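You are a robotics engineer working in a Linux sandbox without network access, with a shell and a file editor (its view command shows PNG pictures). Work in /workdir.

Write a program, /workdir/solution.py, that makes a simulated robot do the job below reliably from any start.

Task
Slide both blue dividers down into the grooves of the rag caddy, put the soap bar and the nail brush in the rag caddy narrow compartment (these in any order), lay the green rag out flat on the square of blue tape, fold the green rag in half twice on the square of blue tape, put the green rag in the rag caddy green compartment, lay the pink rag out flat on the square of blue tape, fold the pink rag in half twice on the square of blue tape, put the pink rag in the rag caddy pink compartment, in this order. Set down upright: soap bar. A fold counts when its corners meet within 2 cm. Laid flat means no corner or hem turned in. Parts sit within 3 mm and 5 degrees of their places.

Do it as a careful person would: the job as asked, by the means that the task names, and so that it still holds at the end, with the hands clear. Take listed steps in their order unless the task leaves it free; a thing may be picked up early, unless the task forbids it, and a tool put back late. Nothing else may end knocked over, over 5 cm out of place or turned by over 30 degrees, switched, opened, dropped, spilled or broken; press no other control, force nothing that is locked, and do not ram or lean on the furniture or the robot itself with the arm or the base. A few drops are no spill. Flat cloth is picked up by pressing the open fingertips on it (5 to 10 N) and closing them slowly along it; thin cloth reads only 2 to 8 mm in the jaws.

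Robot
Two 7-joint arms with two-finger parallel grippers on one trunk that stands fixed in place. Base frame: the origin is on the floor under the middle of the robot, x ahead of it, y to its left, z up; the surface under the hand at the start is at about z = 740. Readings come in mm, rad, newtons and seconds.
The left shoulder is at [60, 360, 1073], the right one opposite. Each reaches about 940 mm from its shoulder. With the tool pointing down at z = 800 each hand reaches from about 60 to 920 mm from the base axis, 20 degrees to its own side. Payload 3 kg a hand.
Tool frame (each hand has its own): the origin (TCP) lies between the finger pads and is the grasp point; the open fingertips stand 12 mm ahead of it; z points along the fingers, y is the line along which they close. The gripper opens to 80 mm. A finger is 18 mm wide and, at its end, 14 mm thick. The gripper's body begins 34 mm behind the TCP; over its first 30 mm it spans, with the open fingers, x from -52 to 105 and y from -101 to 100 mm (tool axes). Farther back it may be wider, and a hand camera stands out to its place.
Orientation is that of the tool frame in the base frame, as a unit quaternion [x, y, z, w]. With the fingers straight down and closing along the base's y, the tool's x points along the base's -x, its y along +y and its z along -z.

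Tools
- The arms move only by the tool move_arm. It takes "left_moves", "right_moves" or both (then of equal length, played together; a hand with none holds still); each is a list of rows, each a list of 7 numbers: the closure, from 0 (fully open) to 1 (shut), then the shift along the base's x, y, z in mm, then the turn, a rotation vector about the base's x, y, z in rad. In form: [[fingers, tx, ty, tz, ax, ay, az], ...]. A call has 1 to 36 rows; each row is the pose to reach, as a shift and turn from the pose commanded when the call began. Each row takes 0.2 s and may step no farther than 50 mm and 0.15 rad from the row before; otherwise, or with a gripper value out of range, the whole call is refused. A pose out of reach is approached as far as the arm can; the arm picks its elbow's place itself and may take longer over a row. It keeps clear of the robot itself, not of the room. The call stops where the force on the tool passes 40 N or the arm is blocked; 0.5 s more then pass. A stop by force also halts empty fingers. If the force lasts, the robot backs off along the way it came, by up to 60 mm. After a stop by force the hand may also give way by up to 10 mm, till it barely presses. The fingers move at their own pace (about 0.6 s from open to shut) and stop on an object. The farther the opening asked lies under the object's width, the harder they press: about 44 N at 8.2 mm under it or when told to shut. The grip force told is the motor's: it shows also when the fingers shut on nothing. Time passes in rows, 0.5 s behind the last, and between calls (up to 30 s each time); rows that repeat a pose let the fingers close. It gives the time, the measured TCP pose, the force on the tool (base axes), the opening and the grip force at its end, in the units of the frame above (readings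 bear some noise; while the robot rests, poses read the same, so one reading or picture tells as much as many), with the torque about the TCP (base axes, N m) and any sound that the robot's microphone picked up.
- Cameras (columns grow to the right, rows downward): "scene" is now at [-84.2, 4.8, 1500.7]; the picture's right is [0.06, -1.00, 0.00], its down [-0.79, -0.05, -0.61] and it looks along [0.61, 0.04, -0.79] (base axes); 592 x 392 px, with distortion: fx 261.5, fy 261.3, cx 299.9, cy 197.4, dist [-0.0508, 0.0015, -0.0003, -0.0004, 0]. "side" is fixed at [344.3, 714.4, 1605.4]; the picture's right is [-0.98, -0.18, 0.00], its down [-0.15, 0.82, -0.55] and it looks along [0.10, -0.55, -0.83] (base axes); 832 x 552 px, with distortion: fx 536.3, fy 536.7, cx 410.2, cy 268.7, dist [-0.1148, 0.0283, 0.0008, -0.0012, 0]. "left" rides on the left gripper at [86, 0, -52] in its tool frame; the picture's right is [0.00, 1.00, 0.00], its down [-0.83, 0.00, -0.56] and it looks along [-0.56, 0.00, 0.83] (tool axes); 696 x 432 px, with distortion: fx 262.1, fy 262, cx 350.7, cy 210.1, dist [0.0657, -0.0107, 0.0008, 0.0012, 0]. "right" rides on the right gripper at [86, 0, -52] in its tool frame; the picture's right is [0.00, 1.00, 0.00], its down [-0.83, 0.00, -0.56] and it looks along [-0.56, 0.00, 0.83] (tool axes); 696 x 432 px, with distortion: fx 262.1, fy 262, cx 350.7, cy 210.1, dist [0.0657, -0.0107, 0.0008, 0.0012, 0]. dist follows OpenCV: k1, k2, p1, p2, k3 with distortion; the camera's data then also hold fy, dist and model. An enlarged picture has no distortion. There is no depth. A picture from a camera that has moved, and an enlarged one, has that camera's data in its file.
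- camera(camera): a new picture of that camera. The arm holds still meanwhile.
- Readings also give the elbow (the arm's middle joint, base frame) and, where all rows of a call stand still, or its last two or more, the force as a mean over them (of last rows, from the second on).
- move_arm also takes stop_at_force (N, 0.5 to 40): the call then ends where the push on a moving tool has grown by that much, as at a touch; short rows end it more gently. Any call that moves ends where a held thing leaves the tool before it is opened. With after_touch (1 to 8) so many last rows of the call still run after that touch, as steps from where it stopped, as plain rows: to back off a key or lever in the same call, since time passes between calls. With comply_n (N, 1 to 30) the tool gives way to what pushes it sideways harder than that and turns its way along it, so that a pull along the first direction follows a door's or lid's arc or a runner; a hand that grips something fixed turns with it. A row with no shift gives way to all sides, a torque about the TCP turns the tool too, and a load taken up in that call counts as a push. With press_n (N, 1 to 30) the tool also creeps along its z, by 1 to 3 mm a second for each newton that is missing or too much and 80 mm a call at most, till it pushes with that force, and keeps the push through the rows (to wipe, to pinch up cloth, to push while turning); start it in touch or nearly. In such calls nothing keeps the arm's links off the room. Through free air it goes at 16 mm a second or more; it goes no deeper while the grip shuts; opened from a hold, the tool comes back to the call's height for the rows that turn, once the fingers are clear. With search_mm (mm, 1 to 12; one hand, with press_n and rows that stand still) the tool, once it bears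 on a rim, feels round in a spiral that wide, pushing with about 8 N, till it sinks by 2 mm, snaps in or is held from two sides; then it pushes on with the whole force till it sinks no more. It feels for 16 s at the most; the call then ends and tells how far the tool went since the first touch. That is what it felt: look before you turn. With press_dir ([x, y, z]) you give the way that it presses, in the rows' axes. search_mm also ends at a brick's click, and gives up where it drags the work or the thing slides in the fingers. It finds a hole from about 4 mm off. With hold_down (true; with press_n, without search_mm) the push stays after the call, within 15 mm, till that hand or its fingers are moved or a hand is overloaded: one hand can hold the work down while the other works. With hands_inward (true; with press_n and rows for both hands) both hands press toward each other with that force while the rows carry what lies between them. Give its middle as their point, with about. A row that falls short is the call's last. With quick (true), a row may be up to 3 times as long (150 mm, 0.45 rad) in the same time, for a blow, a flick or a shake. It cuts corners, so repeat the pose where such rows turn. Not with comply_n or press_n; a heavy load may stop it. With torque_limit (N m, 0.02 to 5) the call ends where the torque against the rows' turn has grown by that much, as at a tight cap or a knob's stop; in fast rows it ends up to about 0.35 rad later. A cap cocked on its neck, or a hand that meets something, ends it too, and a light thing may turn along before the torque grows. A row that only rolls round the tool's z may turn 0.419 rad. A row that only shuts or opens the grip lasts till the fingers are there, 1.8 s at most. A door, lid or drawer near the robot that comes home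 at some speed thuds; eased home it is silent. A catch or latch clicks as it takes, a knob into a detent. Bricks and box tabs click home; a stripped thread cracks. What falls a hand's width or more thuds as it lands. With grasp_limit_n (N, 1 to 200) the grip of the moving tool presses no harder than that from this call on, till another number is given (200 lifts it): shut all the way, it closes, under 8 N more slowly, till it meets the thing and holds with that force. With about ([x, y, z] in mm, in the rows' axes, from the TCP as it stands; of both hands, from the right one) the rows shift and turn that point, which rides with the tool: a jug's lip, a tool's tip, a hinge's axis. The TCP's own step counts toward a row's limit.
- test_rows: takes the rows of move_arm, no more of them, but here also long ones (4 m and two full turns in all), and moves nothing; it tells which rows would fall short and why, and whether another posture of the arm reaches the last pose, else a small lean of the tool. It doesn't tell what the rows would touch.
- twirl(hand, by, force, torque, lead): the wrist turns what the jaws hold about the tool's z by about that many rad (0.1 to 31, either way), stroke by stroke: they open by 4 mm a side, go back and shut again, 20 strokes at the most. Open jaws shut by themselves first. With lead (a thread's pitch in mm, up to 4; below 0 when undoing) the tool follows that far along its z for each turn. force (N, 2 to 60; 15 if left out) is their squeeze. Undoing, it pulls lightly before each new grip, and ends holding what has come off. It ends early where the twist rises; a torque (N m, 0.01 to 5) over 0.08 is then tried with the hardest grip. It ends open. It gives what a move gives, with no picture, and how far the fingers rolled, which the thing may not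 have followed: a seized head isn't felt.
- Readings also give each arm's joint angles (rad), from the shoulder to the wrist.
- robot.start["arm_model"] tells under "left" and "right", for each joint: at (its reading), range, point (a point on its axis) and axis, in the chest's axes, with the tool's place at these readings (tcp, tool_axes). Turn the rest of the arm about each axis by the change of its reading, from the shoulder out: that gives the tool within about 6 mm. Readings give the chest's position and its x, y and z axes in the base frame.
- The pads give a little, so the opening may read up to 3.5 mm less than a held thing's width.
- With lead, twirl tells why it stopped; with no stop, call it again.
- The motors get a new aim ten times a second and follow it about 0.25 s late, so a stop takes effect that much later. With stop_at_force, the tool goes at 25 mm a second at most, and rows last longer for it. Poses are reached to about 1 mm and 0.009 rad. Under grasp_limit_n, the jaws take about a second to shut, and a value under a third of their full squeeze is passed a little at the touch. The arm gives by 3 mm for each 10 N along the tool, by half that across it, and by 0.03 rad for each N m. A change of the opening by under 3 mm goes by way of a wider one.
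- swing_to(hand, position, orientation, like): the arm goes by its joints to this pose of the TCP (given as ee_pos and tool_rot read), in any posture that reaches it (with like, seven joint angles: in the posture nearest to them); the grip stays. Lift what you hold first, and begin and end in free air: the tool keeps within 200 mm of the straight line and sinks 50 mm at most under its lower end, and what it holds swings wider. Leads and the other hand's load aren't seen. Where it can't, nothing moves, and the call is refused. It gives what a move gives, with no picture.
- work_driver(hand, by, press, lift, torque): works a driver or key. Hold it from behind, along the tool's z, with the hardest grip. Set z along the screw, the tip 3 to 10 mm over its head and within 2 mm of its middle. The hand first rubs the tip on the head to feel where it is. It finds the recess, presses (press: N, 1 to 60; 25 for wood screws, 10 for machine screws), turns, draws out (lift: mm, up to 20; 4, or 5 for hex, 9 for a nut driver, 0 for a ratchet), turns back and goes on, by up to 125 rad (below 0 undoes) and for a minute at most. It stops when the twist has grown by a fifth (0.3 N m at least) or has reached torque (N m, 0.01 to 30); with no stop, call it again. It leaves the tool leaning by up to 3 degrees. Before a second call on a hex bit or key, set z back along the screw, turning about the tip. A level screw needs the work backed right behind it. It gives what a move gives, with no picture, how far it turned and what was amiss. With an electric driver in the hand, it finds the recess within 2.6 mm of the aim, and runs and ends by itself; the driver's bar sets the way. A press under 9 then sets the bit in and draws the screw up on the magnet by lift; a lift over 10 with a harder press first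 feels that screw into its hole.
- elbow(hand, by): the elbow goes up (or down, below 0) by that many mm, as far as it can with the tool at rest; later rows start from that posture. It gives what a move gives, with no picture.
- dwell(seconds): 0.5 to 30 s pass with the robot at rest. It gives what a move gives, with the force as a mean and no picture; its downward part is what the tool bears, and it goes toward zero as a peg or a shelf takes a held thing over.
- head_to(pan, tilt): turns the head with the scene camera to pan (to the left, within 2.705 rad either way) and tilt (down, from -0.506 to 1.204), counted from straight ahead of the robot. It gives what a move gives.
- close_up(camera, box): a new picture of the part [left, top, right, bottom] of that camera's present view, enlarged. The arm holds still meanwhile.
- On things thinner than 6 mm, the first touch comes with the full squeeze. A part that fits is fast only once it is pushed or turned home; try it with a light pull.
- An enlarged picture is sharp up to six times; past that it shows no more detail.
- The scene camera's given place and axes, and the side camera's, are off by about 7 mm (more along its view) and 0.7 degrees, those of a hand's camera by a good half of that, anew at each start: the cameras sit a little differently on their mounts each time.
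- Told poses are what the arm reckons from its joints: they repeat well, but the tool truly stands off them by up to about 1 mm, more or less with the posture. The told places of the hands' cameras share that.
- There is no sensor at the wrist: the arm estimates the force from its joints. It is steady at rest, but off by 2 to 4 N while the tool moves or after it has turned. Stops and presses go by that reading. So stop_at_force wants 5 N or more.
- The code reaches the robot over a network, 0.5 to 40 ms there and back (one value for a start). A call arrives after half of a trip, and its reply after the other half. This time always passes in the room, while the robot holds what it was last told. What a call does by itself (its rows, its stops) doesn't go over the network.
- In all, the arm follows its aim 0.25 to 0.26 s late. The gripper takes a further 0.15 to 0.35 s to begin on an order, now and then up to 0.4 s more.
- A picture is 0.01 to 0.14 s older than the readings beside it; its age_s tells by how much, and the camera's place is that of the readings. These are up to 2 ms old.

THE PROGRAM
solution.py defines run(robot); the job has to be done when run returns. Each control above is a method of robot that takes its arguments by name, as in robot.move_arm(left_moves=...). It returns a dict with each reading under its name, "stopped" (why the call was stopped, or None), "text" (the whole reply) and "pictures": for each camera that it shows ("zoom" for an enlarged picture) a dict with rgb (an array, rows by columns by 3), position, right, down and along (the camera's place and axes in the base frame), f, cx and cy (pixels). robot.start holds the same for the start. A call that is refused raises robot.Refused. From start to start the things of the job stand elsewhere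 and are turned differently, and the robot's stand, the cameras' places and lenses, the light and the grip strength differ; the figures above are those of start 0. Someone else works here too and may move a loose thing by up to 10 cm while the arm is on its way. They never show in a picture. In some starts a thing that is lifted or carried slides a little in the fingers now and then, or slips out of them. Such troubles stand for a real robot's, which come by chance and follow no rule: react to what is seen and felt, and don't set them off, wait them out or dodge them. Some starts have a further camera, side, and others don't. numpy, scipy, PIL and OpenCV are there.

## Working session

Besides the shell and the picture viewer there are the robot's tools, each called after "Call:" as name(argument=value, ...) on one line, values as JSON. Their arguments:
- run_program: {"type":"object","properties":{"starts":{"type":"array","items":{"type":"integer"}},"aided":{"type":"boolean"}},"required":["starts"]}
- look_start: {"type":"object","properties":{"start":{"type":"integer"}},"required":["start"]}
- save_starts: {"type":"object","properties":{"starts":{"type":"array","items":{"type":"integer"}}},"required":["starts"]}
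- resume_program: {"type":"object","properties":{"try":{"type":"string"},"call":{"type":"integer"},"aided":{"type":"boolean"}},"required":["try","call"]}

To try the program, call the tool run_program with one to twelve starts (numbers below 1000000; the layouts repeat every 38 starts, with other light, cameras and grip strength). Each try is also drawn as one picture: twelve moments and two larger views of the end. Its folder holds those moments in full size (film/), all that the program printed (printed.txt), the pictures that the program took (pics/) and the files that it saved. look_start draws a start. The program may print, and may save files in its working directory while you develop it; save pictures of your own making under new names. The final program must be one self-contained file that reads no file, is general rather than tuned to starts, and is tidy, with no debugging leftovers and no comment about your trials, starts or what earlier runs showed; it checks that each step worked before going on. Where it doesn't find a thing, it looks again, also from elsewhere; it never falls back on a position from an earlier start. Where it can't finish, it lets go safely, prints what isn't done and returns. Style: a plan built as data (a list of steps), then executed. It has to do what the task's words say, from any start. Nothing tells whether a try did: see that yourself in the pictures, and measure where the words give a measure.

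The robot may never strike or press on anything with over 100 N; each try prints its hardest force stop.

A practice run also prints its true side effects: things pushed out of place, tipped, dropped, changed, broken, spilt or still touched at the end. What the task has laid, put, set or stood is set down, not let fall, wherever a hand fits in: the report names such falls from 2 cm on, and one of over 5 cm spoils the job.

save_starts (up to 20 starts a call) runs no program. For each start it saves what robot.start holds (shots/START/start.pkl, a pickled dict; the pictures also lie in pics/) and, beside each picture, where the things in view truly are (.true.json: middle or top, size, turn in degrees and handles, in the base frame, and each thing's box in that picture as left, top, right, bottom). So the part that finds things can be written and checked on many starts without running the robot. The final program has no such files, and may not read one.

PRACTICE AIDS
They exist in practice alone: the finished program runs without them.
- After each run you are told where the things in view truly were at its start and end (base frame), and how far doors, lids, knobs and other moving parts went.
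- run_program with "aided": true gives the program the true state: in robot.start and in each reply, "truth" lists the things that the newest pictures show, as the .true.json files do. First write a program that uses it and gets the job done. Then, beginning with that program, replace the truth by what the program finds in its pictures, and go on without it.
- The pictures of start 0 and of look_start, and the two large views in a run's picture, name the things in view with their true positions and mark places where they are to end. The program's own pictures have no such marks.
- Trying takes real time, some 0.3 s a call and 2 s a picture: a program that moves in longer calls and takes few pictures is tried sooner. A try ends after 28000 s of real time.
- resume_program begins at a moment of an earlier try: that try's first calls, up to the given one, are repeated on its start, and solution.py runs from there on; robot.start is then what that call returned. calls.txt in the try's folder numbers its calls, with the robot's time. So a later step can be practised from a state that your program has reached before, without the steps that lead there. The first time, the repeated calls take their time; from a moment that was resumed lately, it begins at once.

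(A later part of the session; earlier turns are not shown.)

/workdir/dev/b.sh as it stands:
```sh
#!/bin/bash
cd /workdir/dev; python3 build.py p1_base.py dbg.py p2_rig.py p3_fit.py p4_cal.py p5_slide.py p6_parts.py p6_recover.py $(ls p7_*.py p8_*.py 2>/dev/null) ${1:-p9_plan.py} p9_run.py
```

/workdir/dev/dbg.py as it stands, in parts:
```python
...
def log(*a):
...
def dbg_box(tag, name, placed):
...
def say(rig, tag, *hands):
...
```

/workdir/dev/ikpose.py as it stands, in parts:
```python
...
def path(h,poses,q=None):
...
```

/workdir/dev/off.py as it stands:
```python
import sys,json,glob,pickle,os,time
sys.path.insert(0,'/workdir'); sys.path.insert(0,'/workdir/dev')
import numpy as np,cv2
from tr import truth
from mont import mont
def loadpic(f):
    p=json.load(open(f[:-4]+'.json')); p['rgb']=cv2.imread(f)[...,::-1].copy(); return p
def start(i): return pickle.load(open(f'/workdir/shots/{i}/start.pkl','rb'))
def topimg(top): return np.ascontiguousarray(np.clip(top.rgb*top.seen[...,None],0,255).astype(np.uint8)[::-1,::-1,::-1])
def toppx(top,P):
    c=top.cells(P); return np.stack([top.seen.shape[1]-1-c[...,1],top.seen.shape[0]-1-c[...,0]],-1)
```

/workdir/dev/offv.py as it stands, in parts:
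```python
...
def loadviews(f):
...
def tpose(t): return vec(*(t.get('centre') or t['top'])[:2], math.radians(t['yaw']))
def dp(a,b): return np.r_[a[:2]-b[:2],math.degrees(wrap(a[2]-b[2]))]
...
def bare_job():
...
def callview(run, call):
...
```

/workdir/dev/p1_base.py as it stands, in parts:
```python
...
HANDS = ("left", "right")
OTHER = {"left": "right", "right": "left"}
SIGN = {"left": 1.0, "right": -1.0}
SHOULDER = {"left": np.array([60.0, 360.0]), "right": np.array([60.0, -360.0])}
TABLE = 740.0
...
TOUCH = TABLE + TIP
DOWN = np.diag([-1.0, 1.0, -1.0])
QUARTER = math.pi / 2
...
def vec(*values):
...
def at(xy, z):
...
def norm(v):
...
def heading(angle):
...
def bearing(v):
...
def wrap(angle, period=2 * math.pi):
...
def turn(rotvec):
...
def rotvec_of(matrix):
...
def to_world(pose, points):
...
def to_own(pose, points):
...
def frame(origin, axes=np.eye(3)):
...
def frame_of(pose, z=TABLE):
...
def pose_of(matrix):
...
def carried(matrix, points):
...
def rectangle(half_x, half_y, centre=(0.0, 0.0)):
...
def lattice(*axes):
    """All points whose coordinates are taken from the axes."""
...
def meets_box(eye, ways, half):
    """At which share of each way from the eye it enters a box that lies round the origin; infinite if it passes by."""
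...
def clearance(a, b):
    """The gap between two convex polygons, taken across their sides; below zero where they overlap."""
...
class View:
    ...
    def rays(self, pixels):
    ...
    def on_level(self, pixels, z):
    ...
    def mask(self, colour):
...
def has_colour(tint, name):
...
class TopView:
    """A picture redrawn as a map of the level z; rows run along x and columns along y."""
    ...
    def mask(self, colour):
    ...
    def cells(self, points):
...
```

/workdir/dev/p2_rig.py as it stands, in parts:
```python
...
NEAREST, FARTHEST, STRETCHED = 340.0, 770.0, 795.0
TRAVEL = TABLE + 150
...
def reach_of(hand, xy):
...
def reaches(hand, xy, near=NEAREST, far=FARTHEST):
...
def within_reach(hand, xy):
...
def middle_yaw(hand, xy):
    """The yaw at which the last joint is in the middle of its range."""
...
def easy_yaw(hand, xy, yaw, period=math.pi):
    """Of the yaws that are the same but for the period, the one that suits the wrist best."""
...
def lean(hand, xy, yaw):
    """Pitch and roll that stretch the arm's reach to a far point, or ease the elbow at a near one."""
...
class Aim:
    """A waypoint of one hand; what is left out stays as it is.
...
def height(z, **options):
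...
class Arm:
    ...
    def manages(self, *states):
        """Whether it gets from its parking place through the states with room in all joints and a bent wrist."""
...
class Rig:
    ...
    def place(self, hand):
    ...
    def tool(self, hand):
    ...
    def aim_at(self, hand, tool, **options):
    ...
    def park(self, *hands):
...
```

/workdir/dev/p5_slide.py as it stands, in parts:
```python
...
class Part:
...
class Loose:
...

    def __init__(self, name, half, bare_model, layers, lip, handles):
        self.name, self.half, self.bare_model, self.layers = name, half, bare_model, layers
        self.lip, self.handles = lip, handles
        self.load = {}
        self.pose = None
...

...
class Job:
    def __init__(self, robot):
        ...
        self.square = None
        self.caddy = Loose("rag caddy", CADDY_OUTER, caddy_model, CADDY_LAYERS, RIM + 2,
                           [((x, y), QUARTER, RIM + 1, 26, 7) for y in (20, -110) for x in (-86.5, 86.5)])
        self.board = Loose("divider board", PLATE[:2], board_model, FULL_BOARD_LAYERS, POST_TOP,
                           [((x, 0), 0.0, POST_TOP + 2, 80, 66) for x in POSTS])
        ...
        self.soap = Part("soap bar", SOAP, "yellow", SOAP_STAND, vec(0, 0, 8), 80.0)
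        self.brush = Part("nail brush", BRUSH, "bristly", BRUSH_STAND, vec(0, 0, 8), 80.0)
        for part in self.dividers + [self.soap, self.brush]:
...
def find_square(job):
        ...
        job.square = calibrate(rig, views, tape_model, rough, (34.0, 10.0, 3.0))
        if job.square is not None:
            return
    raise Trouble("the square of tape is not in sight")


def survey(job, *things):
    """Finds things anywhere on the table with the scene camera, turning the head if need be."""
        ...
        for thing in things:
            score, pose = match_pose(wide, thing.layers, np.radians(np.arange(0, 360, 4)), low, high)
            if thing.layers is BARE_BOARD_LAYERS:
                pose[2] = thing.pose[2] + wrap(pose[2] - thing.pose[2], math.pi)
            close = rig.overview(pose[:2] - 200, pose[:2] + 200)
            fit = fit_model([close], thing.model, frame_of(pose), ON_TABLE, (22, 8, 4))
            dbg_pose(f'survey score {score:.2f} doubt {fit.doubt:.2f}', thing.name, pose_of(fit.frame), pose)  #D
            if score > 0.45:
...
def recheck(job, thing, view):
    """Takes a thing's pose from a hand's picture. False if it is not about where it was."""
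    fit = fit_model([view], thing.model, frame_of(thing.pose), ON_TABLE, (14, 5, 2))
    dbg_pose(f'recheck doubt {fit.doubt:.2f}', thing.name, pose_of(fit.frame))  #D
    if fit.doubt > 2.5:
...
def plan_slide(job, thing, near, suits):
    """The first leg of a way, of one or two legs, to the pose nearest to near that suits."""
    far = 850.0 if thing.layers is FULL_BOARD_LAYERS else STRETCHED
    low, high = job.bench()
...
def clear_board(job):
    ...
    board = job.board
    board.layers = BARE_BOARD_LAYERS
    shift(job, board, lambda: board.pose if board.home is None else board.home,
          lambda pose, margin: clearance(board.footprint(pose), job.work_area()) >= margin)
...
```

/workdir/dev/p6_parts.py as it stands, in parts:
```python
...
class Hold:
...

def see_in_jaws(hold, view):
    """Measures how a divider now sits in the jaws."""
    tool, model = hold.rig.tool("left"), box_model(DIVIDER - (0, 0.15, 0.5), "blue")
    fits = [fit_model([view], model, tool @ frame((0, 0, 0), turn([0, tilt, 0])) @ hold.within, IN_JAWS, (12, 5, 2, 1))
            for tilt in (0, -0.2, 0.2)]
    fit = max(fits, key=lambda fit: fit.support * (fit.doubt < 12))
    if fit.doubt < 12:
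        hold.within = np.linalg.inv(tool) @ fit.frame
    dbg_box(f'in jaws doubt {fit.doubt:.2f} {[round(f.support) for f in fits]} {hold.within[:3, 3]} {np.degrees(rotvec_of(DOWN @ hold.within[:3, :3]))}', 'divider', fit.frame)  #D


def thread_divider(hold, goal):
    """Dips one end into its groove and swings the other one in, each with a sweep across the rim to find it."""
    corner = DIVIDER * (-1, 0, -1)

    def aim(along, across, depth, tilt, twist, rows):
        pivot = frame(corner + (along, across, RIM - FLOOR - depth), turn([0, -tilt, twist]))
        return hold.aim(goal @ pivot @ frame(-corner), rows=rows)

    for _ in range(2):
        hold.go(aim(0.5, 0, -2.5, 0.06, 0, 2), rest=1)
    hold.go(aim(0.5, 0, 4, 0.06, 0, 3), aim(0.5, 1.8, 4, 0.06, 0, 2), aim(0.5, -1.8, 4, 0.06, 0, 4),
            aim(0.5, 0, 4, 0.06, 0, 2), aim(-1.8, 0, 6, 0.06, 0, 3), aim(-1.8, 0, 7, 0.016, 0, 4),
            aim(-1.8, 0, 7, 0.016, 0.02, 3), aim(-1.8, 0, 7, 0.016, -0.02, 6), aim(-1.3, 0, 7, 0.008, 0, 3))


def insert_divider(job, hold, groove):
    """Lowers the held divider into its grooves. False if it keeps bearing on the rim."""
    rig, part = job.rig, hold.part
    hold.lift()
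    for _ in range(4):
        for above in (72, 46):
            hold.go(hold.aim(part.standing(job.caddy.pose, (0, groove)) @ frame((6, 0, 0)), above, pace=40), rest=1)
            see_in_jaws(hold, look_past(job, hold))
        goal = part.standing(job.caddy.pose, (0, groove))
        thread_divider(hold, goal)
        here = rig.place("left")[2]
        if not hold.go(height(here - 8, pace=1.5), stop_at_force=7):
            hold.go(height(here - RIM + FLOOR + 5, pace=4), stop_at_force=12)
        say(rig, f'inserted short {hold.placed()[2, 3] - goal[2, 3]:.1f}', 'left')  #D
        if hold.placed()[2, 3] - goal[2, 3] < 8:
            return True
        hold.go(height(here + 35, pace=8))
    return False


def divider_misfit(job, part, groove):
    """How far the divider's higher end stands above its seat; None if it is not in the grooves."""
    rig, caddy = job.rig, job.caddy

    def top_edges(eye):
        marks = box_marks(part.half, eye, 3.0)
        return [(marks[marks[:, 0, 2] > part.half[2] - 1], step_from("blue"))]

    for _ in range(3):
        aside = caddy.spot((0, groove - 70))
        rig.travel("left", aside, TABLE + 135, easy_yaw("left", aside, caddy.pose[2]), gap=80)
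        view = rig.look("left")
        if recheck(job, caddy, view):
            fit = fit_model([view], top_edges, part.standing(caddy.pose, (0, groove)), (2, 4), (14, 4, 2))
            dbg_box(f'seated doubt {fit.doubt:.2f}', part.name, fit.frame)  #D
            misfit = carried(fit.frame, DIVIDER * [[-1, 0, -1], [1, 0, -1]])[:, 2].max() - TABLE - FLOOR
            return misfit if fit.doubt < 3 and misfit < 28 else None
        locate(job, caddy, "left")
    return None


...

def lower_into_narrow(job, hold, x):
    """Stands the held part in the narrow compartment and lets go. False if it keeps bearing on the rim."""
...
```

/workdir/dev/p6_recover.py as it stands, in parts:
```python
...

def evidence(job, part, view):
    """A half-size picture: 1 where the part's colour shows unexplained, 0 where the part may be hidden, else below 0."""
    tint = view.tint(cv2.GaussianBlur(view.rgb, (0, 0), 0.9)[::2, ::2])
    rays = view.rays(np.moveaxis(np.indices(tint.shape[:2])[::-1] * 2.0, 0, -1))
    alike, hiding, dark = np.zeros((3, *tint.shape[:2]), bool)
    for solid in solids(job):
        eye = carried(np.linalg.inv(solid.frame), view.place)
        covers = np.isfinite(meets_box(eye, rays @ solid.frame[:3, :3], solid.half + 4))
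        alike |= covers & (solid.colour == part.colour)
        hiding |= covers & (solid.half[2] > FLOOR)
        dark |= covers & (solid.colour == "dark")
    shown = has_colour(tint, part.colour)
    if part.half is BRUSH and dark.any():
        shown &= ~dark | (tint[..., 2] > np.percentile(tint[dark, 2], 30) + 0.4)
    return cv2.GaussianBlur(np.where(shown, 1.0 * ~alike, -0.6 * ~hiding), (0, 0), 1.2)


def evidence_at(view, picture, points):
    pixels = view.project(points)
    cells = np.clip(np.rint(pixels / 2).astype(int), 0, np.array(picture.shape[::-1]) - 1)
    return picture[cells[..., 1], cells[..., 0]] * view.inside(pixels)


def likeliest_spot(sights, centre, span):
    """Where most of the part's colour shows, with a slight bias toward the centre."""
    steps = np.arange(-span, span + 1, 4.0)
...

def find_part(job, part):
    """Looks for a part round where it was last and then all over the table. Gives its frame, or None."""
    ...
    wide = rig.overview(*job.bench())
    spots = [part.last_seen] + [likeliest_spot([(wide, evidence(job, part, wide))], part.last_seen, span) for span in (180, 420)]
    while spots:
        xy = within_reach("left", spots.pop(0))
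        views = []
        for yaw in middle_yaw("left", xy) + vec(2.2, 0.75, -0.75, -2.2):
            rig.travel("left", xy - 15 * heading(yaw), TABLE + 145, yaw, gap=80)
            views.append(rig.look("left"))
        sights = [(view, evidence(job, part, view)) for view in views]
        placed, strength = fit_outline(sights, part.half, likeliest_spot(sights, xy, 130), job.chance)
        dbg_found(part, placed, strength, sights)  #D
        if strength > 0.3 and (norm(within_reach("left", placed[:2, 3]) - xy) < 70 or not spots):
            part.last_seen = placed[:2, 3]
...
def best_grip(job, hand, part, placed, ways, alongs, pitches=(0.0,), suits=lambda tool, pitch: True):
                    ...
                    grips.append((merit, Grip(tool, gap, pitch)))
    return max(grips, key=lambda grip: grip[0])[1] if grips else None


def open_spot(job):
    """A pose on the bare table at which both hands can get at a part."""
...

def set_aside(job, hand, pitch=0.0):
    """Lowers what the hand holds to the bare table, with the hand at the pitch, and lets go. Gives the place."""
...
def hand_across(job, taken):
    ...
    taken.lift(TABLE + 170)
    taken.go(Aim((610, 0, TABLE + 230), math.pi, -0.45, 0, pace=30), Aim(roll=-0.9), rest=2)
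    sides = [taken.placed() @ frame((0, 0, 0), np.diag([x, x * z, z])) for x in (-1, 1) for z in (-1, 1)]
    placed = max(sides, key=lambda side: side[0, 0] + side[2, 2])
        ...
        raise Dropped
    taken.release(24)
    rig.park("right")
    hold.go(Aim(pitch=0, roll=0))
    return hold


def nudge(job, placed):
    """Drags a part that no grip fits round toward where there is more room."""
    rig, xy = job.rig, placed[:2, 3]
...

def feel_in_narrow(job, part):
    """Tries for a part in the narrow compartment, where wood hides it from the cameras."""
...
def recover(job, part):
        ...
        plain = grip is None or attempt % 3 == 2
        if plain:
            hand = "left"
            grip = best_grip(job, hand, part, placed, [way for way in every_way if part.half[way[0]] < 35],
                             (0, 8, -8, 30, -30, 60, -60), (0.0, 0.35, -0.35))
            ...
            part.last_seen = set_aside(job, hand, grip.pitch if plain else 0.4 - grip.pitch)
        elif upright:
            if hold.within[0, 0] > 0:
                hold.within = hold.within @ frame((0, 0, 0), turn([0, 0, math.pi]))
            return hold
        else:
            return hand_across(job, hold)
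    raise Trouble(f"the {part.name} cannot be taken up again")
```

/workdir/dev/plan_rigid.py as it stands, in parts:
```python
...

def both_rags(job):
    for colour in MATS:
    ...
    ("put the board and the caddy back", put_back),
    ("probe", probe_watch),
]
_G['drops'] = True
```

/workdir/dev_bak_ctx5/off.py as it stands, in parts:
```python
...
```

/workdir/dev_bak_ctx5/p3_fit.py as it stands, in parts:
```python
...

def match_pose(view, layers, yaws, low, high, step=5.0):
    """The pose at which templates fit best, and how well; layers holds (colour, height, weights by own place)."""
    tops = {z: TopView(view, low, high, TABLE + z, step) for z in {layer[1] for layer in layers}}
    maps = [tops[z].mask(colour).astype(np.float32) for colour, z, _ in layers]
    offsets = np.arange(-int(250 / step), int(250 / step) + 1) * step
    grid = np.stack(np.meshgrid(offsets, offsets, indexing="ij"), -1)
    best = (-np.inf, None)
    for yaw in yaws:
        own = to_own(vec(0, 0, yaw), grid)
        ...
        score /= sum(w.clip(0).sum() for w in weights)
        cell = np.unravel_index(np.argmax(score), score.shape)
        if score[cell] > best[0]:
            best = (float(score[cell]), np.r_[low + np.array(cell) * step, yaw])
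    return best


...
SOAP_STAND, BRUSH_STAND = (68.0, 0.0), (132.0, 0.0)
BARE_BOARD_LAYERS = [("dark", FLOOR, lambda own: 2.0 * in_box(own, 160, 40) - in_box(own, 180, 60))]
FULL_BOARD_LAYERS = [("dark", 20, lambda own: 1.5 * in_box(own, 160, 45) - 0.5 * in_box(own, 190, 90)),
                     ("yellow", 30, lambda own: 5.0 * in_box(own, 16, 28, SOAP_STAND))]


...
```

```bash
cd /workdir/dev; cp -r /workdir/dev /workdir/dev_bak_ctx7; python3 - <<'EOF'
import re
def sub(f,a,b,n=1):
    s=open(f).read(); assert s.count(a)>=1,(f,a); 
    if n==1: assert s.count(a)==1,(f,a,s.count(a))
    open(f,'w').write(s.replace(a,b))
# ---- p3
sub('p3_fit.py','''def match_pose(view, layers, yaws, low, high, step=5.0):
    """The pose at which templates fit best, and how well; layers holds (colour, height, weights by own place)."""
    tops = {z: TopView(view, low, high, TABLE + z, step) for z in {layer[1] for layer in layers}}
    maps = [tops[z].mask(colour).astype(np.float32) for colour, z, _ in layers]
    offsets = np.arange(-int(250 / step), int(250 / step) + 1) * step
    grid = np.stack(np.meshgrid(offsets, offsets, indexing="ij"), -1)
    best = (-np.inf, None)
''','''def match_pose(view, layers, yaws, low, high, step, expected=None, ignored=()):
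    """How well templates fit at best, and at which pose; layers holds (colour, height, weights by own place).

    Poses near an expected one are preferred, and what lies within the ignored polygons does not count."""
    tops = [TopView(view, low, high, TABLE + z, step) for _, z, _ in layers]
    maps = [top.mask(layer[0]).astype(np.float32) for top, layer in zip(tops, layers)]
    for picture, polygon in itertools.product(maps, ignored):
        cv2.fillConvexPoly(picture, np.rint(tops[0].cells(polygon)[:, ::-1]).astype(np.int32), 0)
    offsets = np.arange(-int(250 / step), int(250 / step) + 1) * step
    grid = np.stack(np.meshgrid(offsets, offsets, indexing="ij"), -1)
    best = (-np.inf, 0.0, None)
''')
sub('p3_fit.py','''        cell = np.unravel_index(np.argmax(score), score.shape)
        if score[cell] > best[0]:
            best = (float(score[cell]), np.r_[low + np.array(cell) * step, yaw])
    return best
''','''        merit = score
        if expected is not None:
            away = np.minimum(np.linalg.norm(tops[0].grid - expected[:2], axis=-1), 400)
            merit = score - away / 1600 - 0.08 * abs(wrap(yaw - expected[2]))
        cell = np.unravel_index(np.argmax(merit), score.shape)
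        if merit[cell] > best[0]:
            best = (merit[cell], float(score[cell]), np.r_[tops[0].grid[cell], yaw])
    return best[1:]
''')
# ---- p5
sub('p5_slide.py','BRUSH, "bristly"','BRUSH, "tan"')
sub('p5_slide.py','''        if job.square is not None:
            return
''','''        if job.square is not None:
            rig.wall = job.square[1] - 500
            return
''')
sub('p5_slide.py','''def survey(job, *things):''','''def best_fit(thing, view, poses, spans):
    """The best supported fit of a thing, begun at each of the poses and a little beside them."""
    offsets = ((0, 0), (25, 0), (-25, 0), (0, 20), (0, -20), (0, 40), (0, -40))
    starts = [nudged(frame_of(pose), (0, 5), offset) for pose in poses for offset in offsets]
    return max((fit_model([view], thing.model, start, ON_TABLE, spans) for start in starts), key=lambda fit: fit.support)


def survey(job, *things):''')
sub('p5_slide.py','''            score, pose = match_pose(wide, thing.layers, np.radians(np.arange(0, 360, 4)), low, high)
            if thing.layers is BARE_BOARD_LAYERS:
                pose[2] = thing.pose[2] + wrap(pose[2] - thing.pose[2], math.pi)
            close = rig.overview(pose[:2] - 200, pose[:2] + 200)
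            fit = fit_model([close], thing.model, frame_of(pose), ON_TABLE, (22, 8, 4))
''','''            layers = CADDY_LAYERS if thing is job.caddy else BOARD_LAYERS[job.soap in thing.load]
            score, pose = match_pose(wide, layers, np.radians(np.arange(0, 360, 4)), low, high, 5.0, thing.pose,
                                     job.rags.values())
            close = rig.overview(pose[:2] - 200, pose[:2] + 200)
            fit = best_fit(thing, close, [p for p in (pose, thing.pose) if p is not None], (22, 8, 4))
''')
sub('p5_slide.py','''    fit = fit_model([view], thing.model, frame_of(thing.pose), ON_TABLE, (14, 5, 2))
''','''    if thing is job.board:
        fit = best_fit(thing, view, [thing.pose], (14, 5, 2))
    else:
        fit = fit_model([view], thing.model, frame_of(thing.pose), ON_TABLE, (14, 5, 2))
''')
sub('p5_slide.py','''    def __init__(self, name, half, bare_model, layers, lip, handles):
        self.name, self.half, self.bare_model, self.layers = name, half, bare_model, layers
        self.lip, self.handles = lip, handles
''','''    def __init__(self, name, half, bare_model, lip, handles):
        self.name, self.half, self.bare_model, self.lip, self.handles = name, half, bare_model, lip, handles
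''')
sub('p5_slide.py','caddy_model, CADDY_LAYERS, RIM + 2','caddy_model, RIM + 2')
sub('p5_slide.py','board_model, FULL_BOARD_LAYERS, POST_TOP','board_model, POST_TOP')
sub('p5_slide.py','far = 850.0 if thing.layers is FULL_BOARD_LAYERS else STRETCHED','far = 850.0 if thing is job.board and thing.load else STRETCHED')
sub('p5_slide.py','''    board.layers = BARE_BOARD_LAYERS
''','')
sub('p3_fit.py','''BARE_BOARD_LAYERS = [("dark", FLOOR, lambda own: 2.0 * in_box(own, 160, 40) - in_box(own, 180, 60))]
FULL_BOARD_LAYERS = [("dark", 20, lambda own: 1.5 * in_box(own, 160, 45) - 0.5 * in_box(own, 190, 90)),
                     ("yellow", 30, lambda own: 5.0 * in_box(own, 16, 28, SOAP_STAND))]
''','''BARE_BOARD_LAYERS = [("dark", FLOOR, lambda own: 2.0 * in_box(own, 160, 40) - in_box(own, 180, 60))]
FULL_BOARD_LAYERS = [("dark", 20, lambda own: 1.5 * in_box(own, 160, 45) - 0.5 * in_box(own, 190, 90)),
                     ("yellow", 30, lambda own: 5.0 * in_box(own, 16, 28, SOAP_STAND))]
''')
sub('p5_slide.py','''            layers = CADDY_LAYERS if thing is job.caddy else BOARD_LAYERS[job.soap in thing.load]
''','''            layers = CADDY_LAYERS
            if thing is job.board:
                layers = FULL_BOARD_LAYERS if job.soap in thing.load else BARE_BOARD_LAYERS
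''')
# ---- p6 parts
s=open('p6_parts.py').read()
a=s.index('def see_in_jaws'); b=s.index('def thread_divider')
s=s[:a]+'''def see_in_jaws(hold, view):
    """Measures how a divider now sits in the jaws. False if it has turned or sunk in them."""
    placed, model = hold.placed(), box_model(DIVIDER - (0, 0.15, 0.5), "blue")
    level, free = (max((fit_model([view], model, start, freedom, (12, 5, 2, 1)) for start in starts),
                       key=lambda fit: fit.support if fit.doubt < 12 else -math.inf)
                   for freedom, starts in ((ON_TABLE, [nudged(placed, (0,), shift) for shift in (0, -18, 18)]),
                                           (IN_JAWS, [nudged(placed, (4,), tilt) for tilt in (0, -20, 20)])))
    ends = DIVIDER * [[-1, 0, 0], [1, 0, 0]]
    sunk = np.abs(carried(np.linalg.inv(placed) @ free.frame, ends)[:, 2]).max()
    slipped = free.doubt < 12 and sunk > 3.5 and (level.doubt >= 12 or free.support > level.support + 5)
    fit = free if slipped else level
    if fit.doubt < 12:
        hold.within = hold.within @ np.linalg.inv(placed) @ fit.frame
    dbg_box(f'in jaws slipped {slipped} sunk {sunk:.1f} doubt {level.doubt:.2f} {free.doubt:.2f} support {level.support:.0f} {free.support:.0f} {hold.within[:3, 3]} {np.degrees(rotvec_of(DOWN @ hold.within[:3, :3]))}', 'divider', fit.frame)  #D
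    return not slipped


def regrip(job, hold):
    """Stands the held divider on the bare table, lets it settle between the fingers and takes it afresh."""
    rig, part, spot = job.rig, hold.part, open_spot(job)
    yaw = easy_yaw("left", spot, spot[2])
    hold.lift()
    hold.go(Aim(at(spot, TABLE + 125), yaw, 0, 0, pace=35))
    hold.go(height(TOUCH + 4, pace=4), stop_at_force=14)
    standing = frame_of(np.r_[hold.placed()[:2, 3], yaw], TABLE + part.half[2])
    rig.go("left", Aim(gap=11))
    rig.go("left", rig.aim_at("left", standing @ frame(part.grip, DOWN), pace=6), rest=1)
    rig.go("left", Aim(gap=0))
    hold.within = np.linalg.inv(rig.tool("left")) @ standing
    say(rig, 'regripped', 'left')  #D
    hold.lift()


'''+s[b:]
a=s.index('def insert_divider'); b=s.index('def lower_into_narrow')
s=s[:a]+'''def insert_divider(job, hold, groove):
    """Lowers the held divider into its grooves. False if it keeps bearing on the rim."""
    rig, part = job.rig, hold.part

    def sits_well(above):
        hold.go(hold.aim(part.standing(job.caddy.pose, (0, groove)) @ frame((6, 0, 0)), above, pace=40), rest=1)
        return see_in_jaws(hold, look_past(job, hold))

    hold.lift()
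    for attempt in range(5):
        if all(sits_well(above) or attempt >= 3 for above in (72, 46)):
            goal = part.standing(job.caddy.pose, (0, groove))
            thread_divider(hold, goal)
            here = rig.place("left")[2]
            if not hold.go(height(here - 8, pace=1.5), stop_at_force=7):
                hold.go(height(here - RIM + FLOOR + 5, pace=4), stop_at_force=12)
            say(rig, f'inserted short {hold.placed()[2, 3] - goal[2, 3]:.1f}', 'left')  #D
            if hold.placed()[2, 3] - goal[2, 3] < 20:
                return True
            hold.go(height(here + 35, pace=8))
        regrip(job, hold)
    return False


def divider_misfits(job, part, groove):
    """How far the divider stands above its seat at either wall of the caddy; None if it is not in the grooves."""
    rig, caddy = job.rig, job.caddy

    def top_edges(eye):
        marks = box_marks(part.half, eye, 3.0)
        return [(marks[marks[:, 0, 2] > part.half[2] - 1], step_from("blue"))]

    for _ in range(3):
        aside = caddy.spot((0, groove - 70))
        rig.travel("left", aside, TABLE + 135, easy_yaw("left", aside, caddy.pose[2]), gap=80)
        view = rig.look("left")
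        if recheck(job, caddy, view):
            seat = frame_of(caddy.pose) @ frame((0, groove, FLOOR + part.half[2]))
            fit = max((fit_model([view], top_edges, frame((0, 0, raised)) @ seat, (2, 4), (14, 4, 2)) for raised in (0, 16)),
                      key=lambda fit: fit.support)
            dbg_box(f'seated doubt {fit.doubt:.2f}', part.name, fit.frame)  #D
            misfits = carried(fit.frame, DIVIDER * [[-1, 0, -1], [1, 0, -1]])[:, 2] - TABLE - FLOOR
            return misfits if fit.doubt < 3 and misfits.max() < 30 else None
        locate(job, caddy, "left")
    return None


def press_divider(job, groove, side):
    """Presses a divider home with the shut fingers, first toward the given side."""
    rig = job.rig
    for x in (55 * side, -55 * side, 0):
        xy = job.caddy.spot((x, groove))
        rig.travel("left", xy, TABLE + 105, easy_yaw("left", xy, job.caddy.pose[2] + QUARTER), gap=0)
        rig.go("left", height(TOUCH + FLOOR + 2 * DIVIDER[2] - 3, pace=4), stop_at_force=15)
        rig.go("left", height(TABLE + 105))


def seat_divider(job, hold, groove):
    """Slides the held divider down to its seat. False if it does not get there."""
    if not insert_divider(job, hold, groove):
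        return False
    hold.release(20)
    for _ in range(4):
        misfits = divider_misfits(job, hold.part, groove)
        log('misfits', misfits)  #D
        if misfits is None:
            break
        if misfits.max() < 1.8:
            job.caddy.add(hold.part, (0, groove))
            return True
        press_divider(job, groove, np.sign(misfits[1] - misfits[0]))
    return False


'''+s[b:]
open('p6_parts.py','w').write(s)
# ---- p6 recover
sub('p6_recover.py','"bristly"','"tan"',0)
s=open('p6_recover.py').read()
a=s.index('def evidence(job'); b=s.index('def evidence_at')
s=s[:a]+'''def evidence(job, part, view):
    """A half-size picture: 1 where the part's colour shows unexplained, 0 where the part may be hidden, else below 0."""
    tint = view.tint(cv2.GaussianBlur(view.rgb, (0, 0), 0.9)[::2, ::2])
    pixels = np.moveaxis(np.indices(tint.shape[:2])[::-1] * 2.0, 0, -1)
    rays, ground, (low, high) = view.rays(pixels), view.on_level(pixels, TABLE)[..., :2], job.bench()
    blind = (rays[..., 2] > -0.15) | np.any((ground < low) | (ground > high), axis=-1)
    if view.camera in HANDS:
        blind |= (pixels[..., 1] > view.centre[1] + 60) & (np.abs(pixels[..., 0] - view.centre[0]) > 95)
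    alike, hiding, dark = np.zeros((3, *tint.shape[:2]), bool)
    for solid in solids(job):
        eye = carried(np.linalg.inv(solid.frame), view.place)
        covers = np.isfinite(meets_box(eye, rays @ solid.frame[:3, :3], solid.half + 4))
        alike |= covers & (solid.colour == part.colour)
        hiding |= covers & (solid.half[2] > FLOOR)
        dark |= covers & (solid.colour == "dark")
    shown = has_colour(tint, part.colour) & ~blind
    if part.half is BRUSH:
        if dark.any():
            shown &= ~dark | (tint[..., 2] > np.percentile(tint[dark, 2], 30) + 0.4)
        from_handle = ndimage.distance_transform_edt(~ndimage.binary_opening(shown & ~alike))
        shown |= has_colour(tint, "pale") & ~blind & (from_handle < 12 * view.focal[0] / (view.place[2] - TABLE))
    return cv2.GaussianBlur(np.where(shown, 1.0 * ~alike, -0.6 * ~(hiding | blind)), (0, 0), 1.2)


'''+s[b:]
s=s.replace('''def find_part(job, part):''','''def hand_for(xy):
    """The left hand, unless only the right one reaches the place."""
    return "left" if reach_of("left", xy) < max(FARTHEST, reach_of("right", xy)) else "right"


def find_part(job, part):''')
s=s.replace('''for span in (180, 420)]
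    while spots:
        xy = within_reach("left", spots.pop(0))
        views = []
        for yaw in middle_yaw("left", xy) + vec(2.2, 0.75, -0.75, -2.2):
            rig.travel("left", xy - 15 * heading(yaw), TABLE + 145, yaw, gap=80)
            views.append(rig.look("left"))
''','''for span in (180, 420)]
    while spots:
        hand = hand_for(spots[0])
        xy, views = within_reach(hand, spots.pop(0)), []
        rig.park(OTHER[hand])
        for yaw in middle_yaw(hand, xy) + SIGN[hand] * vec(2.2, 0.75, -0.75, -2.2):
            rig.travel(hand, xy - 15 * heading(yaw), TABLE + 145, yaw, gap=80)
            views.append(rig.look(hand))
''')
s=s.replace('''(norm(within_reach("left", placed[:2, 3]) - xy) < 70 or not spots)''','''(norm(within_reach(hand, placed[:2, 3]) - xy) < 70 or not spots)''')
s=s.replace('''    return max(grips, key=lambda grip: grip[0])[1] if grips else None
''','''    for _, grip in sorted(grips, key=lambda grip: -grip[0])[:24]:
        state = np.array(job.rig.aim_at(hand, grip.tool).values[:6])
        if job.rig.arms[hand].manages(state + (0, 0, 110, 0, 0, 0), state):
            return grip
    return None
''')
a=s.index('def open_spot'); b=s.index('def set_aside')
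s=s[:a]+'''def room_on_table(job, polygon):
    return min(clearance(polygon, other) for other in (job.caddy.footprint(), job.board.footprint(), *job.rags.values()))


def open_spot(job):
    """A pose on the bare table at which both hands can get at a part."""
    def merit(pose):
        strain = sum(max(abs(reach_of(hand, pose) - best) - 80, 0) for hand, best in zip(HANDS, (560, 600)))
        return min(room_on_table(job, to_world(pose, rectangle(110, 75))), 45) - 0.15 * strain

    spots = lattice(np.arange(job.square[0] - 80, 720, 20), np.arange(-240, 260, 20))
    return max((np.r_[xy, bearing(xy - SHOULDER["left"]) - QUARTER + twist] for twist in (0, 0.5, -0.5, 1.0) for xy in spots
                if all(reaches(hand, xy, 390, 730) for hand in HANDS)), key=merit)


'''+s[b:]
s=s.replace('''    taken.go(Aim((610, 0, TABLE + 230), math.pi, -0.45, 0, pace=30), Aim(roll=-0.9), rest=2)
''','''    taken.go(Aim((560, 40, TABLE + 230), 1.2, 0, 0, pace=30), Aim(yaw=math.pi), Aim(pitch=-0.45, roll=-0.7), rest=2)
''')
s=s.replace('''    taken.release(24)
    rig.park("right")
    hold.go(Aim(pitch=0, roll=0))
    return hold
''','''    taken.release(24)
    rig.go("right", Aim(rig.place("right") + (0, -60, 0), pitch=0, roll=0))
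    rig.park("right")
    hold.go(Aim(pitch=0, roll=0))
    return hold
''')
a=s.index('def nudge('); b=s.index('def feel_in_narrow')
s=s[:a]+'''def nudge(job, hand, placed):
    """Drags a part that no grip fits round toward where there is more room."""
    rig, xy = job.rig, placed[:2, 3]

    def merit(goal):
        if in_box(to_own(job.caddy.pose, xy), *CADDY_INNER):
            return -min(norm(job.caddy.spot((0, y)) - goal) for y in MATS.values())
        return min(room_on_table(job, rectangle(1, 1, goal)), 90) - 0.3 * abs(reach_of(hand, goal) - 540)

    goal = max((xy + 45 * heading(angle) for angle in np.arange(0, 2 * math.pi, 0.3)), key=merit)
    yaw = easy_yaw(hand, xy, bearing(goal - xy))
    rig.travel(hand, xy, TABLE + 100, yaw, **lean(hand, xy, yaw), gap=0)
    rig.go(hand, height(TOUCH, pace=5), stop_at_force=6)
    rig.go(hand, Aim(at(goal, rig.place(hand)[2] - 1.5), pace=5), stop_at_force=15)
    rig.go(hand, height(TRAVEL, pitch=0, roll=0, pace=25))


'''+s[b:]
s=s.replace('''        if plain:
            hand = "left"
''','''        if plain:
            hand = hand_for(placed[:2, 3])
''')
s=s.replace("nudge(job, placed)\n","nudge(job, hand, placed)\n")
s=s.replace('''        elif upright:
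            if hold.within[0, 0] > 0:
                hold.within = hold.within @ frame((0, 0, 0), turn([0, 0, math.pi]))
            return hold
        else:
            return hand_across(job, hold)
''','''        else:
            if not upright:
                hold = hand_across(job, hold)
            if hold.within[0, 0] > 0:
                hold.within = hold.within @ frame((0, 0, 0), turn([0, 0, math.pi]))
            if flat:
                regrip(job, hold)
            return hold
''')
open('p6_recover.py','w').write(s)
s=open('plan_rigid.py').read()
s=s[s.index('def both_rags'):].replace('''    ("probe", probe_watch),\n''','')
open('plan_rigid.py','w').write('\n\n'+s)
EOF
./b.sh plan_rigid.py; python3 lint.py; grep -n "BARE_BOARD\|layers" p5_slide.py p6*.py p7*.py | head; grep -h "survey\|recheck" ../runs/041_start13/log.txt | grep board | cut -c1-170 | head -30;  grep -h "survey\|recheck" ../runs/041_start15/log.txt | grep board | cut -c1-170 | tail -12
```

```text
2498 lines
p5_slide.py:124:            layers = CADDY_LAYERS
p5_slide.py:126:                layers = FULL_BOARD_LAYERS if job.soap in thing.load else BARE_BOARD_LAYERS
p5_slide.py:127:            score, pose = match_pose(wide, layers, np.radians(np.arange(0, 360, 4)), low, high, 5.0, thing.pose,
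p7_d_fold.py:62:    """Lifts the doubled rag along its short middle line and lays it down in four layers, with the fold to the left."""
13s c14 survey score 0.55 doubt 3.12 divider board (67, 171, 1.81) [ 6.5 -2.8 -4.7] [  4.7  -6.4 -22. ]
47s c35 recheck doubt inf divider board (25, 36, 1.1) [  8.1  -3.1 -16.8]
50s c38 survey score 0.55 doubt 3.45 divider board (71, 165, 1.84) [ 8.6 -2.4 -5.9] [  4.7  -6.4 -22. ]
53s c40 recheck doubt inf divider board (28, 37, 0.78) [  8.6  -2.4 -16.6]
56s c43 survey score 0.55 doubt 3.16 divider board (67, 157, 1.72) [ 7.6 -2.8 -5.2] [  4.7  -6.4 -22. ]
59s c45 recheck doubt inf divider board (26, 35, 0.76) [  9.6  -3.2 -16.4]
62s c48 survey score 0.55 doubt 3.23 divider board (75, 171, 1.67) [ 6.8 -2.7 -4.3] [  4.7  -6.4 -22. ]
608s c327 recheck doubt 0.75 divider board (151, 185, 0.59) [  -0.8    0.4 -179.5]
622s c334 recheck doubt 0.78 divider board (138, 177, 0.61) [  -0.6    0.2 -179.6]
624s c336 recheck doubt 0.76 divider board (143, 187, 0.7) [  -0.7    0.3 -179.6]
638s c343 recheck doubt 0.74 divider board (142, 188, 0.58) [  -0.7    0.  -179.6]
640s c345 recheck doubt 0.84 divider board (146, 190, 0.86) [  -0.9   -0.1 -179.7]
654s c352 recheck doubt 0.75 divider board (137, 176, 0.62) [  -0.3    0.2 -179.7]
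655s c354 recheck doubt 0.70 divider board (163, 186, 0.49) [  -0.4    0.2 -179.5]
669s c361 recheck doubt 0.86 divider board (160, 183, 0.62) [  -0.5    0.1 -179.5]
670s c363 recheck doubt 0.77 divider board (136, 179, 0.72) [  -0.9    0.1 -179.6]
684s c370 recheck doubt 0.76 divider board (146, 182, 0.43) [  -0.     0.3 -179.6]
686s c372 recheck doubt 0.72 divider board (141, 189, 0.52) [  -0.8    0.2 -179.6]
700s c379 recheck doubt 0.76 divider board (154, 181, 0.56) [  -0.4    0.4 -179.5]
```

```bash
cd /workdir/dev; cat > t_sv.py <<'EOF'
from offv import *
import time,re
import offv
for n in (0,2,5,6,9,10,12,13,14,15,7,3):
    run=f'041_start{n}'
    if not os.path.exists(f'/workdir/runs/{run}'): continue
    L=[l for l in open(f'/workdir/runs/{run}/log.txt') if 'survey' in l and 'board' in l]
    c=int(re.search(r' c(\d+)',L[0]).group(1))
    wide,close=callview(run,c-2),callview(run,c)
    j=bare_job(); j.square=np.array(wide.state['square']); low,high=j.bench()
    T=truth(n); T=T if isinstance(T,list) else list(T.values()); T=[y for x in T for y in (x if isinstance(x,list) else [x])]
    tp=tpose([x for x in T if x['name']=='divider board'][0])
    t=time.time()
    score,pose=match_pose(wide,FULL_BOARD_LAYERS,np.radians(np.arange(0,360,4)),low,high,5.0)
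    t1=time.time(); fit=best_fit(j.board,close,[pose],(22,8,4))
    print(n,round(score,2),dp(pose,tp),dp(pose_of(fit.frame),tp),round(fit.doubt,2),round(fit.support),round(t1-t,1),round(time.time()-t1,1))
EOF
python3 t_sv.py
```

```text
0 0.77 [-15.6  -1.6   0. ] [-2.2  0.2 -0.3] 1.22 268 0.6 0.4
2 0.77 [-15.    3.8   4. ] [0.  1.4 0.5] 0.74 172 0.6 0.3
5 0.73 [-2.2  2.1 -1. ] [-2.4  0.  -0.3] 1.09 296 0.6 0.4
6 0.73 [-12.   -0.5   1. ] [ 0.   0.7 -0.1] 1.0 216 0.7 0.3
9 0.8 [-12.1   2.3  -3. ] [-1.4 -1.  -0.6] 0.94 174 0.7 0.3Traceback (most recent call last):
  File "/workdir/dev/t_sv.py", line 12, in <module>
    tp=tpose([x for x in T if x['name']=='divider board'][0])
                              ~^^^^^^^^
KeyError: 'name'
```

```bash
cd /workdir/dev; sed -i "s/x\['name'\]/x.get('name')/" t_sv.py; sed -i 's/for n in (0,2,5,6,9,10,12,13,14,15,7,3)/for n in (10,12,13,14,15,7,3)/' t_sv.py; sed -i 's/^    tp=tpose(\(.*\))$/    try: tp=tpose(\1)\n    except Exception: tp=np.zeros(3)/' t_sv.py; python3 t_sv.py
```

```text
10 0.8 [ 759.8 -114.1   80. ] [ 775.4 -116.6   78. ] 0.93 208 0.6 0.4
12 0.77 [-14.1  -0.9   1. ] [-0.1 -2.1 -0.2] 0.8 174 0.7 0.4
13 0.55 [ 849.7 -155.4 -116. ] [ 843.4 -150.4  -94. ] 1.09 137 0.7 0.4
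14 0.8 [-11.2  -3.9   4. ] [ 1.1 -1.7  0.1] 0.67 178 0.7 0.4
15 0.76 [-7.5  2.2  2. ] [-0.1  1.5  0. ] 1.19 238 0.7 0.4
7 0.77 [-14.1   0.2  -3. ] [ 0.2 -0.8 -0.3] 0.63 200 0.7 0.4
3 0.78 [-9.8 -0.5  0. ] [-3.  -1.3 -0.2] 1.64 291 0.7 0.4
```

```bash
cd /workdir/dev; cat > t_found.py <<'EOF'
from offv import *
import re
for f in sorted(glob.glob('/workdir/runs/041_start*/k*_found.pkl')):
    D=pickle.load(open(f,'rb')); d=D[0]
    if d['part']!='nail brush' and hash(f)%1: continue
    views=loadviews(f)
    j=bare_job(); j.square=d['square']; j.caddy.pose=d['caddy']; j.board.pose=d['board']
    part={'divider':j.dividers[0],'soap bar':j.soap,'nail brush':j.brush}[d['part']]
    if part.half is DIVIDER: continue
    for p in j.dividers+[j.brush]+([j.soap] if part is j.soap else []): j.board.load.pop(p)
    for p,g in zip(j.dividers,GROOVES): j.caddy.add(p,(0,g))
    if part is j.soap: j.caddy.add(j.brush,(-49,NARROW),True)
    t=d['truth'].get(d['part']); xy=np.mean([v.place[:2] for v in views],0)
    sights=[(v,evidence(j,part,v)) for v in views]
    placed,strength=fit_outline(sights,part.half,likeliest_spot(sights,xy,130),j.chance)
    print(f[14:40],d['part'],round(strength,2),'err',placed[:3,3]-t['centre'],'from view',round(norm(xy-t['centre'][:2])),'up',placed[2,:3].round(2).tolist(),t['tilt'])
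EOF
time python3 t_found.py
```

```text
041_start0/k06_found.pkl nail brush 0.0 err [-202.   210.6    3.1] from view 235 up [-0.07, -0.05, 1.0] 97
041_start0/k08_found.pkl nail brush 0.09 err [-338.4  210.4   -0.7] from view 383 up [0.99, 0.02, 0.13] 97
041_start0/k10_found.pkl nail brush 0.0 err [-666.  -150.3   -1. ] from view 536 up [1.0, 0.0, 0.0] 97
041_start0/k12_found.pkl nail brush 0.0 err [-750.5 -180.3   -1. ] from view 623 up [1.0, 0.0, 0.0] 97
041_start0/k14_found.pkl nail brush 0.0 err [-764.5 -194.3   -1. ] from view 638 up [1.0, 0.0, 0.0] 97
041_start0/k16_found.pkl nail brush 0.0 err [-771.4 -197.6   -1. ] from view 645 up [1.0, 0.0, 0.0] 97
041_start0/k18_found.pkl nail brush 0.0 err [-773.4 -191.7   -1. ] from view 646 up [1.0, 0.0, 0.0] 97
041_start0/k20_found.pkl nail brush 0.0 err [-772.6 -187.    -1. ] from view 645 up [1.0, 0.0, 0.0] 97
041_start0/k22_found.pkl nail brush 0.0 err [-775.1 -184.7   -1. ] from view 647 up [1.0, 0.0, 0.0] 97
041_start0/k24_found.pkl nail brush 0.0 err [-773.3 -184.3   -1. ] from view 646 up [1.0, 0.0, 0.0] 97
041_start0/k26_found.pkl nail brush 0.0 err [-772.  -184.4   -1. ] from view 644 up [1.0, 0.0, 0.0] 97
041_start10/k06_found.pkl nail brush 0.0 err [ 126.4 -268.1   27.7] from view 258 up [0.06, 0.91, -0.41] 90
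041_start10/k08_found.pkl nail brush 0.0 err [ 348.4 -308.5   45.9] from view 500 up [0.5, 0.17, -0.85] 90
041_start10/k10_found.pkl nail brush 0.0 err [ 400.3 -141.    96.9] from view 520 up [0.25, -0.04, 0.97] 90
041_start10/k12_found.pkl nail brush 0.0 err [ 577.4 -386.    52.3] from view 474 up [0.67, -0.03, -0.75] 90
041_start10/k14_found.pkl nail brush 0.0 err [ 639.9 -322.6   90.3] from view 649 up [0.02, -0.77, 0.64] 90
041_start10/k16_found.pkl nail brush 0.0 err [ 395.5 -311.2   30. ] from view 691 up [0.89, -0.46, -0.09] 90
041_start12/k04_found.pkl nail brush 0.36 err [-1.8 -0.3 -2.8] from view 68 up [0.16, 0.06, 0.99] 0
041_start12/k06_found.pkl nail brush 0.39 err [ 0.6 -1.7 -5.2] from view 9 up [0.03, -0.02, 1.0] 0
041_start12/k08_found.pkl nail brush 0.7 err [ 0.5 -1.   1.2] from view 7 up [0.06, 0.01, 1.0] 0
041_start14/k06_found.pkl soap bar 0.85 err [1. 0. 0.] from view 8 up [0.0, -0.0, 1.0] 0
041_start15/k04_found.pkl nail brush 0.6 err [ 8.6  2.1 -3.9] from view 28 up [-0.58, 0.01, 0.81] 0
041_start15/k06_found.pkl nail brush 0.7 err [ 0.4 -0.2  0.5] from view 8 up [1.0, -0.0, -0.02] 90
041_start15/k08_found.pkl nail brush 0.43 err [-0.8 -1.7 -4.7] from view 7 up [1.0, -0.0, 0.0] 180
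041_start15/k10_found.pkl nail brush 0.42 err [-0.9 -2.  -4.7] from view 8 up [1.0, -0.0, -0.01] 180
041_start15/k12_found.pkl nail brush 0.39 err [-0.6  0.4  0.6] from view 83 up [0.01, -0.01, 1.0] 180
041_start15/k14_found.pkl nail brush 0.52 err [-0.9  1.3  0.4] from view 9 up [-0.0, 0.0, 1.0] 180
041_start15/k16_found.pkl soap bar 0.88 err [0.7 1.2 0.3] from view 47 up [1.0, -0.01, -0.01] 90
041_start15/k18_found.pkl soap bar 0.86 err [0.7 1.6 0.2] from view 10 up [0.01, -0.01, 1.0] 0
041_start2/k04_found.pkl soap bar 0.86 err [-0.4  0.6  0.4] from view 8 up [0.01, 0.01, 1.0] 0
041_start2/k06_found.pkl soap bar 0.74 err [-1.6  1.4  0.7] from view 95 up [-0.01, -0.01, 1.0] 0
041_start2/k08_found.pkl soap bar 0.79 err [0.5 0.3 0.6] from view 10 up [-0.01, 0.02, 1.0] 0
041_start2/k10_found.pkl soap bar 0.8 err [0.2 1.2 0.6] from view 13 up [0.01, 0.01, 1.0] 0
041_start6/k08_found.pkl soap bar 0.9 err [ 0.9  0.4 -1.4] from view 9 up [-0.03, 0.07, 1.0] 0
041_start6/k10_found.pkl soap bar 0.88 err [ 1.   1.1 -1.7] from view 6 up [0.01, -0.03, 1.0] 0
real	1m22.286s
user	1m20.984s
sys	0m1.265s
```

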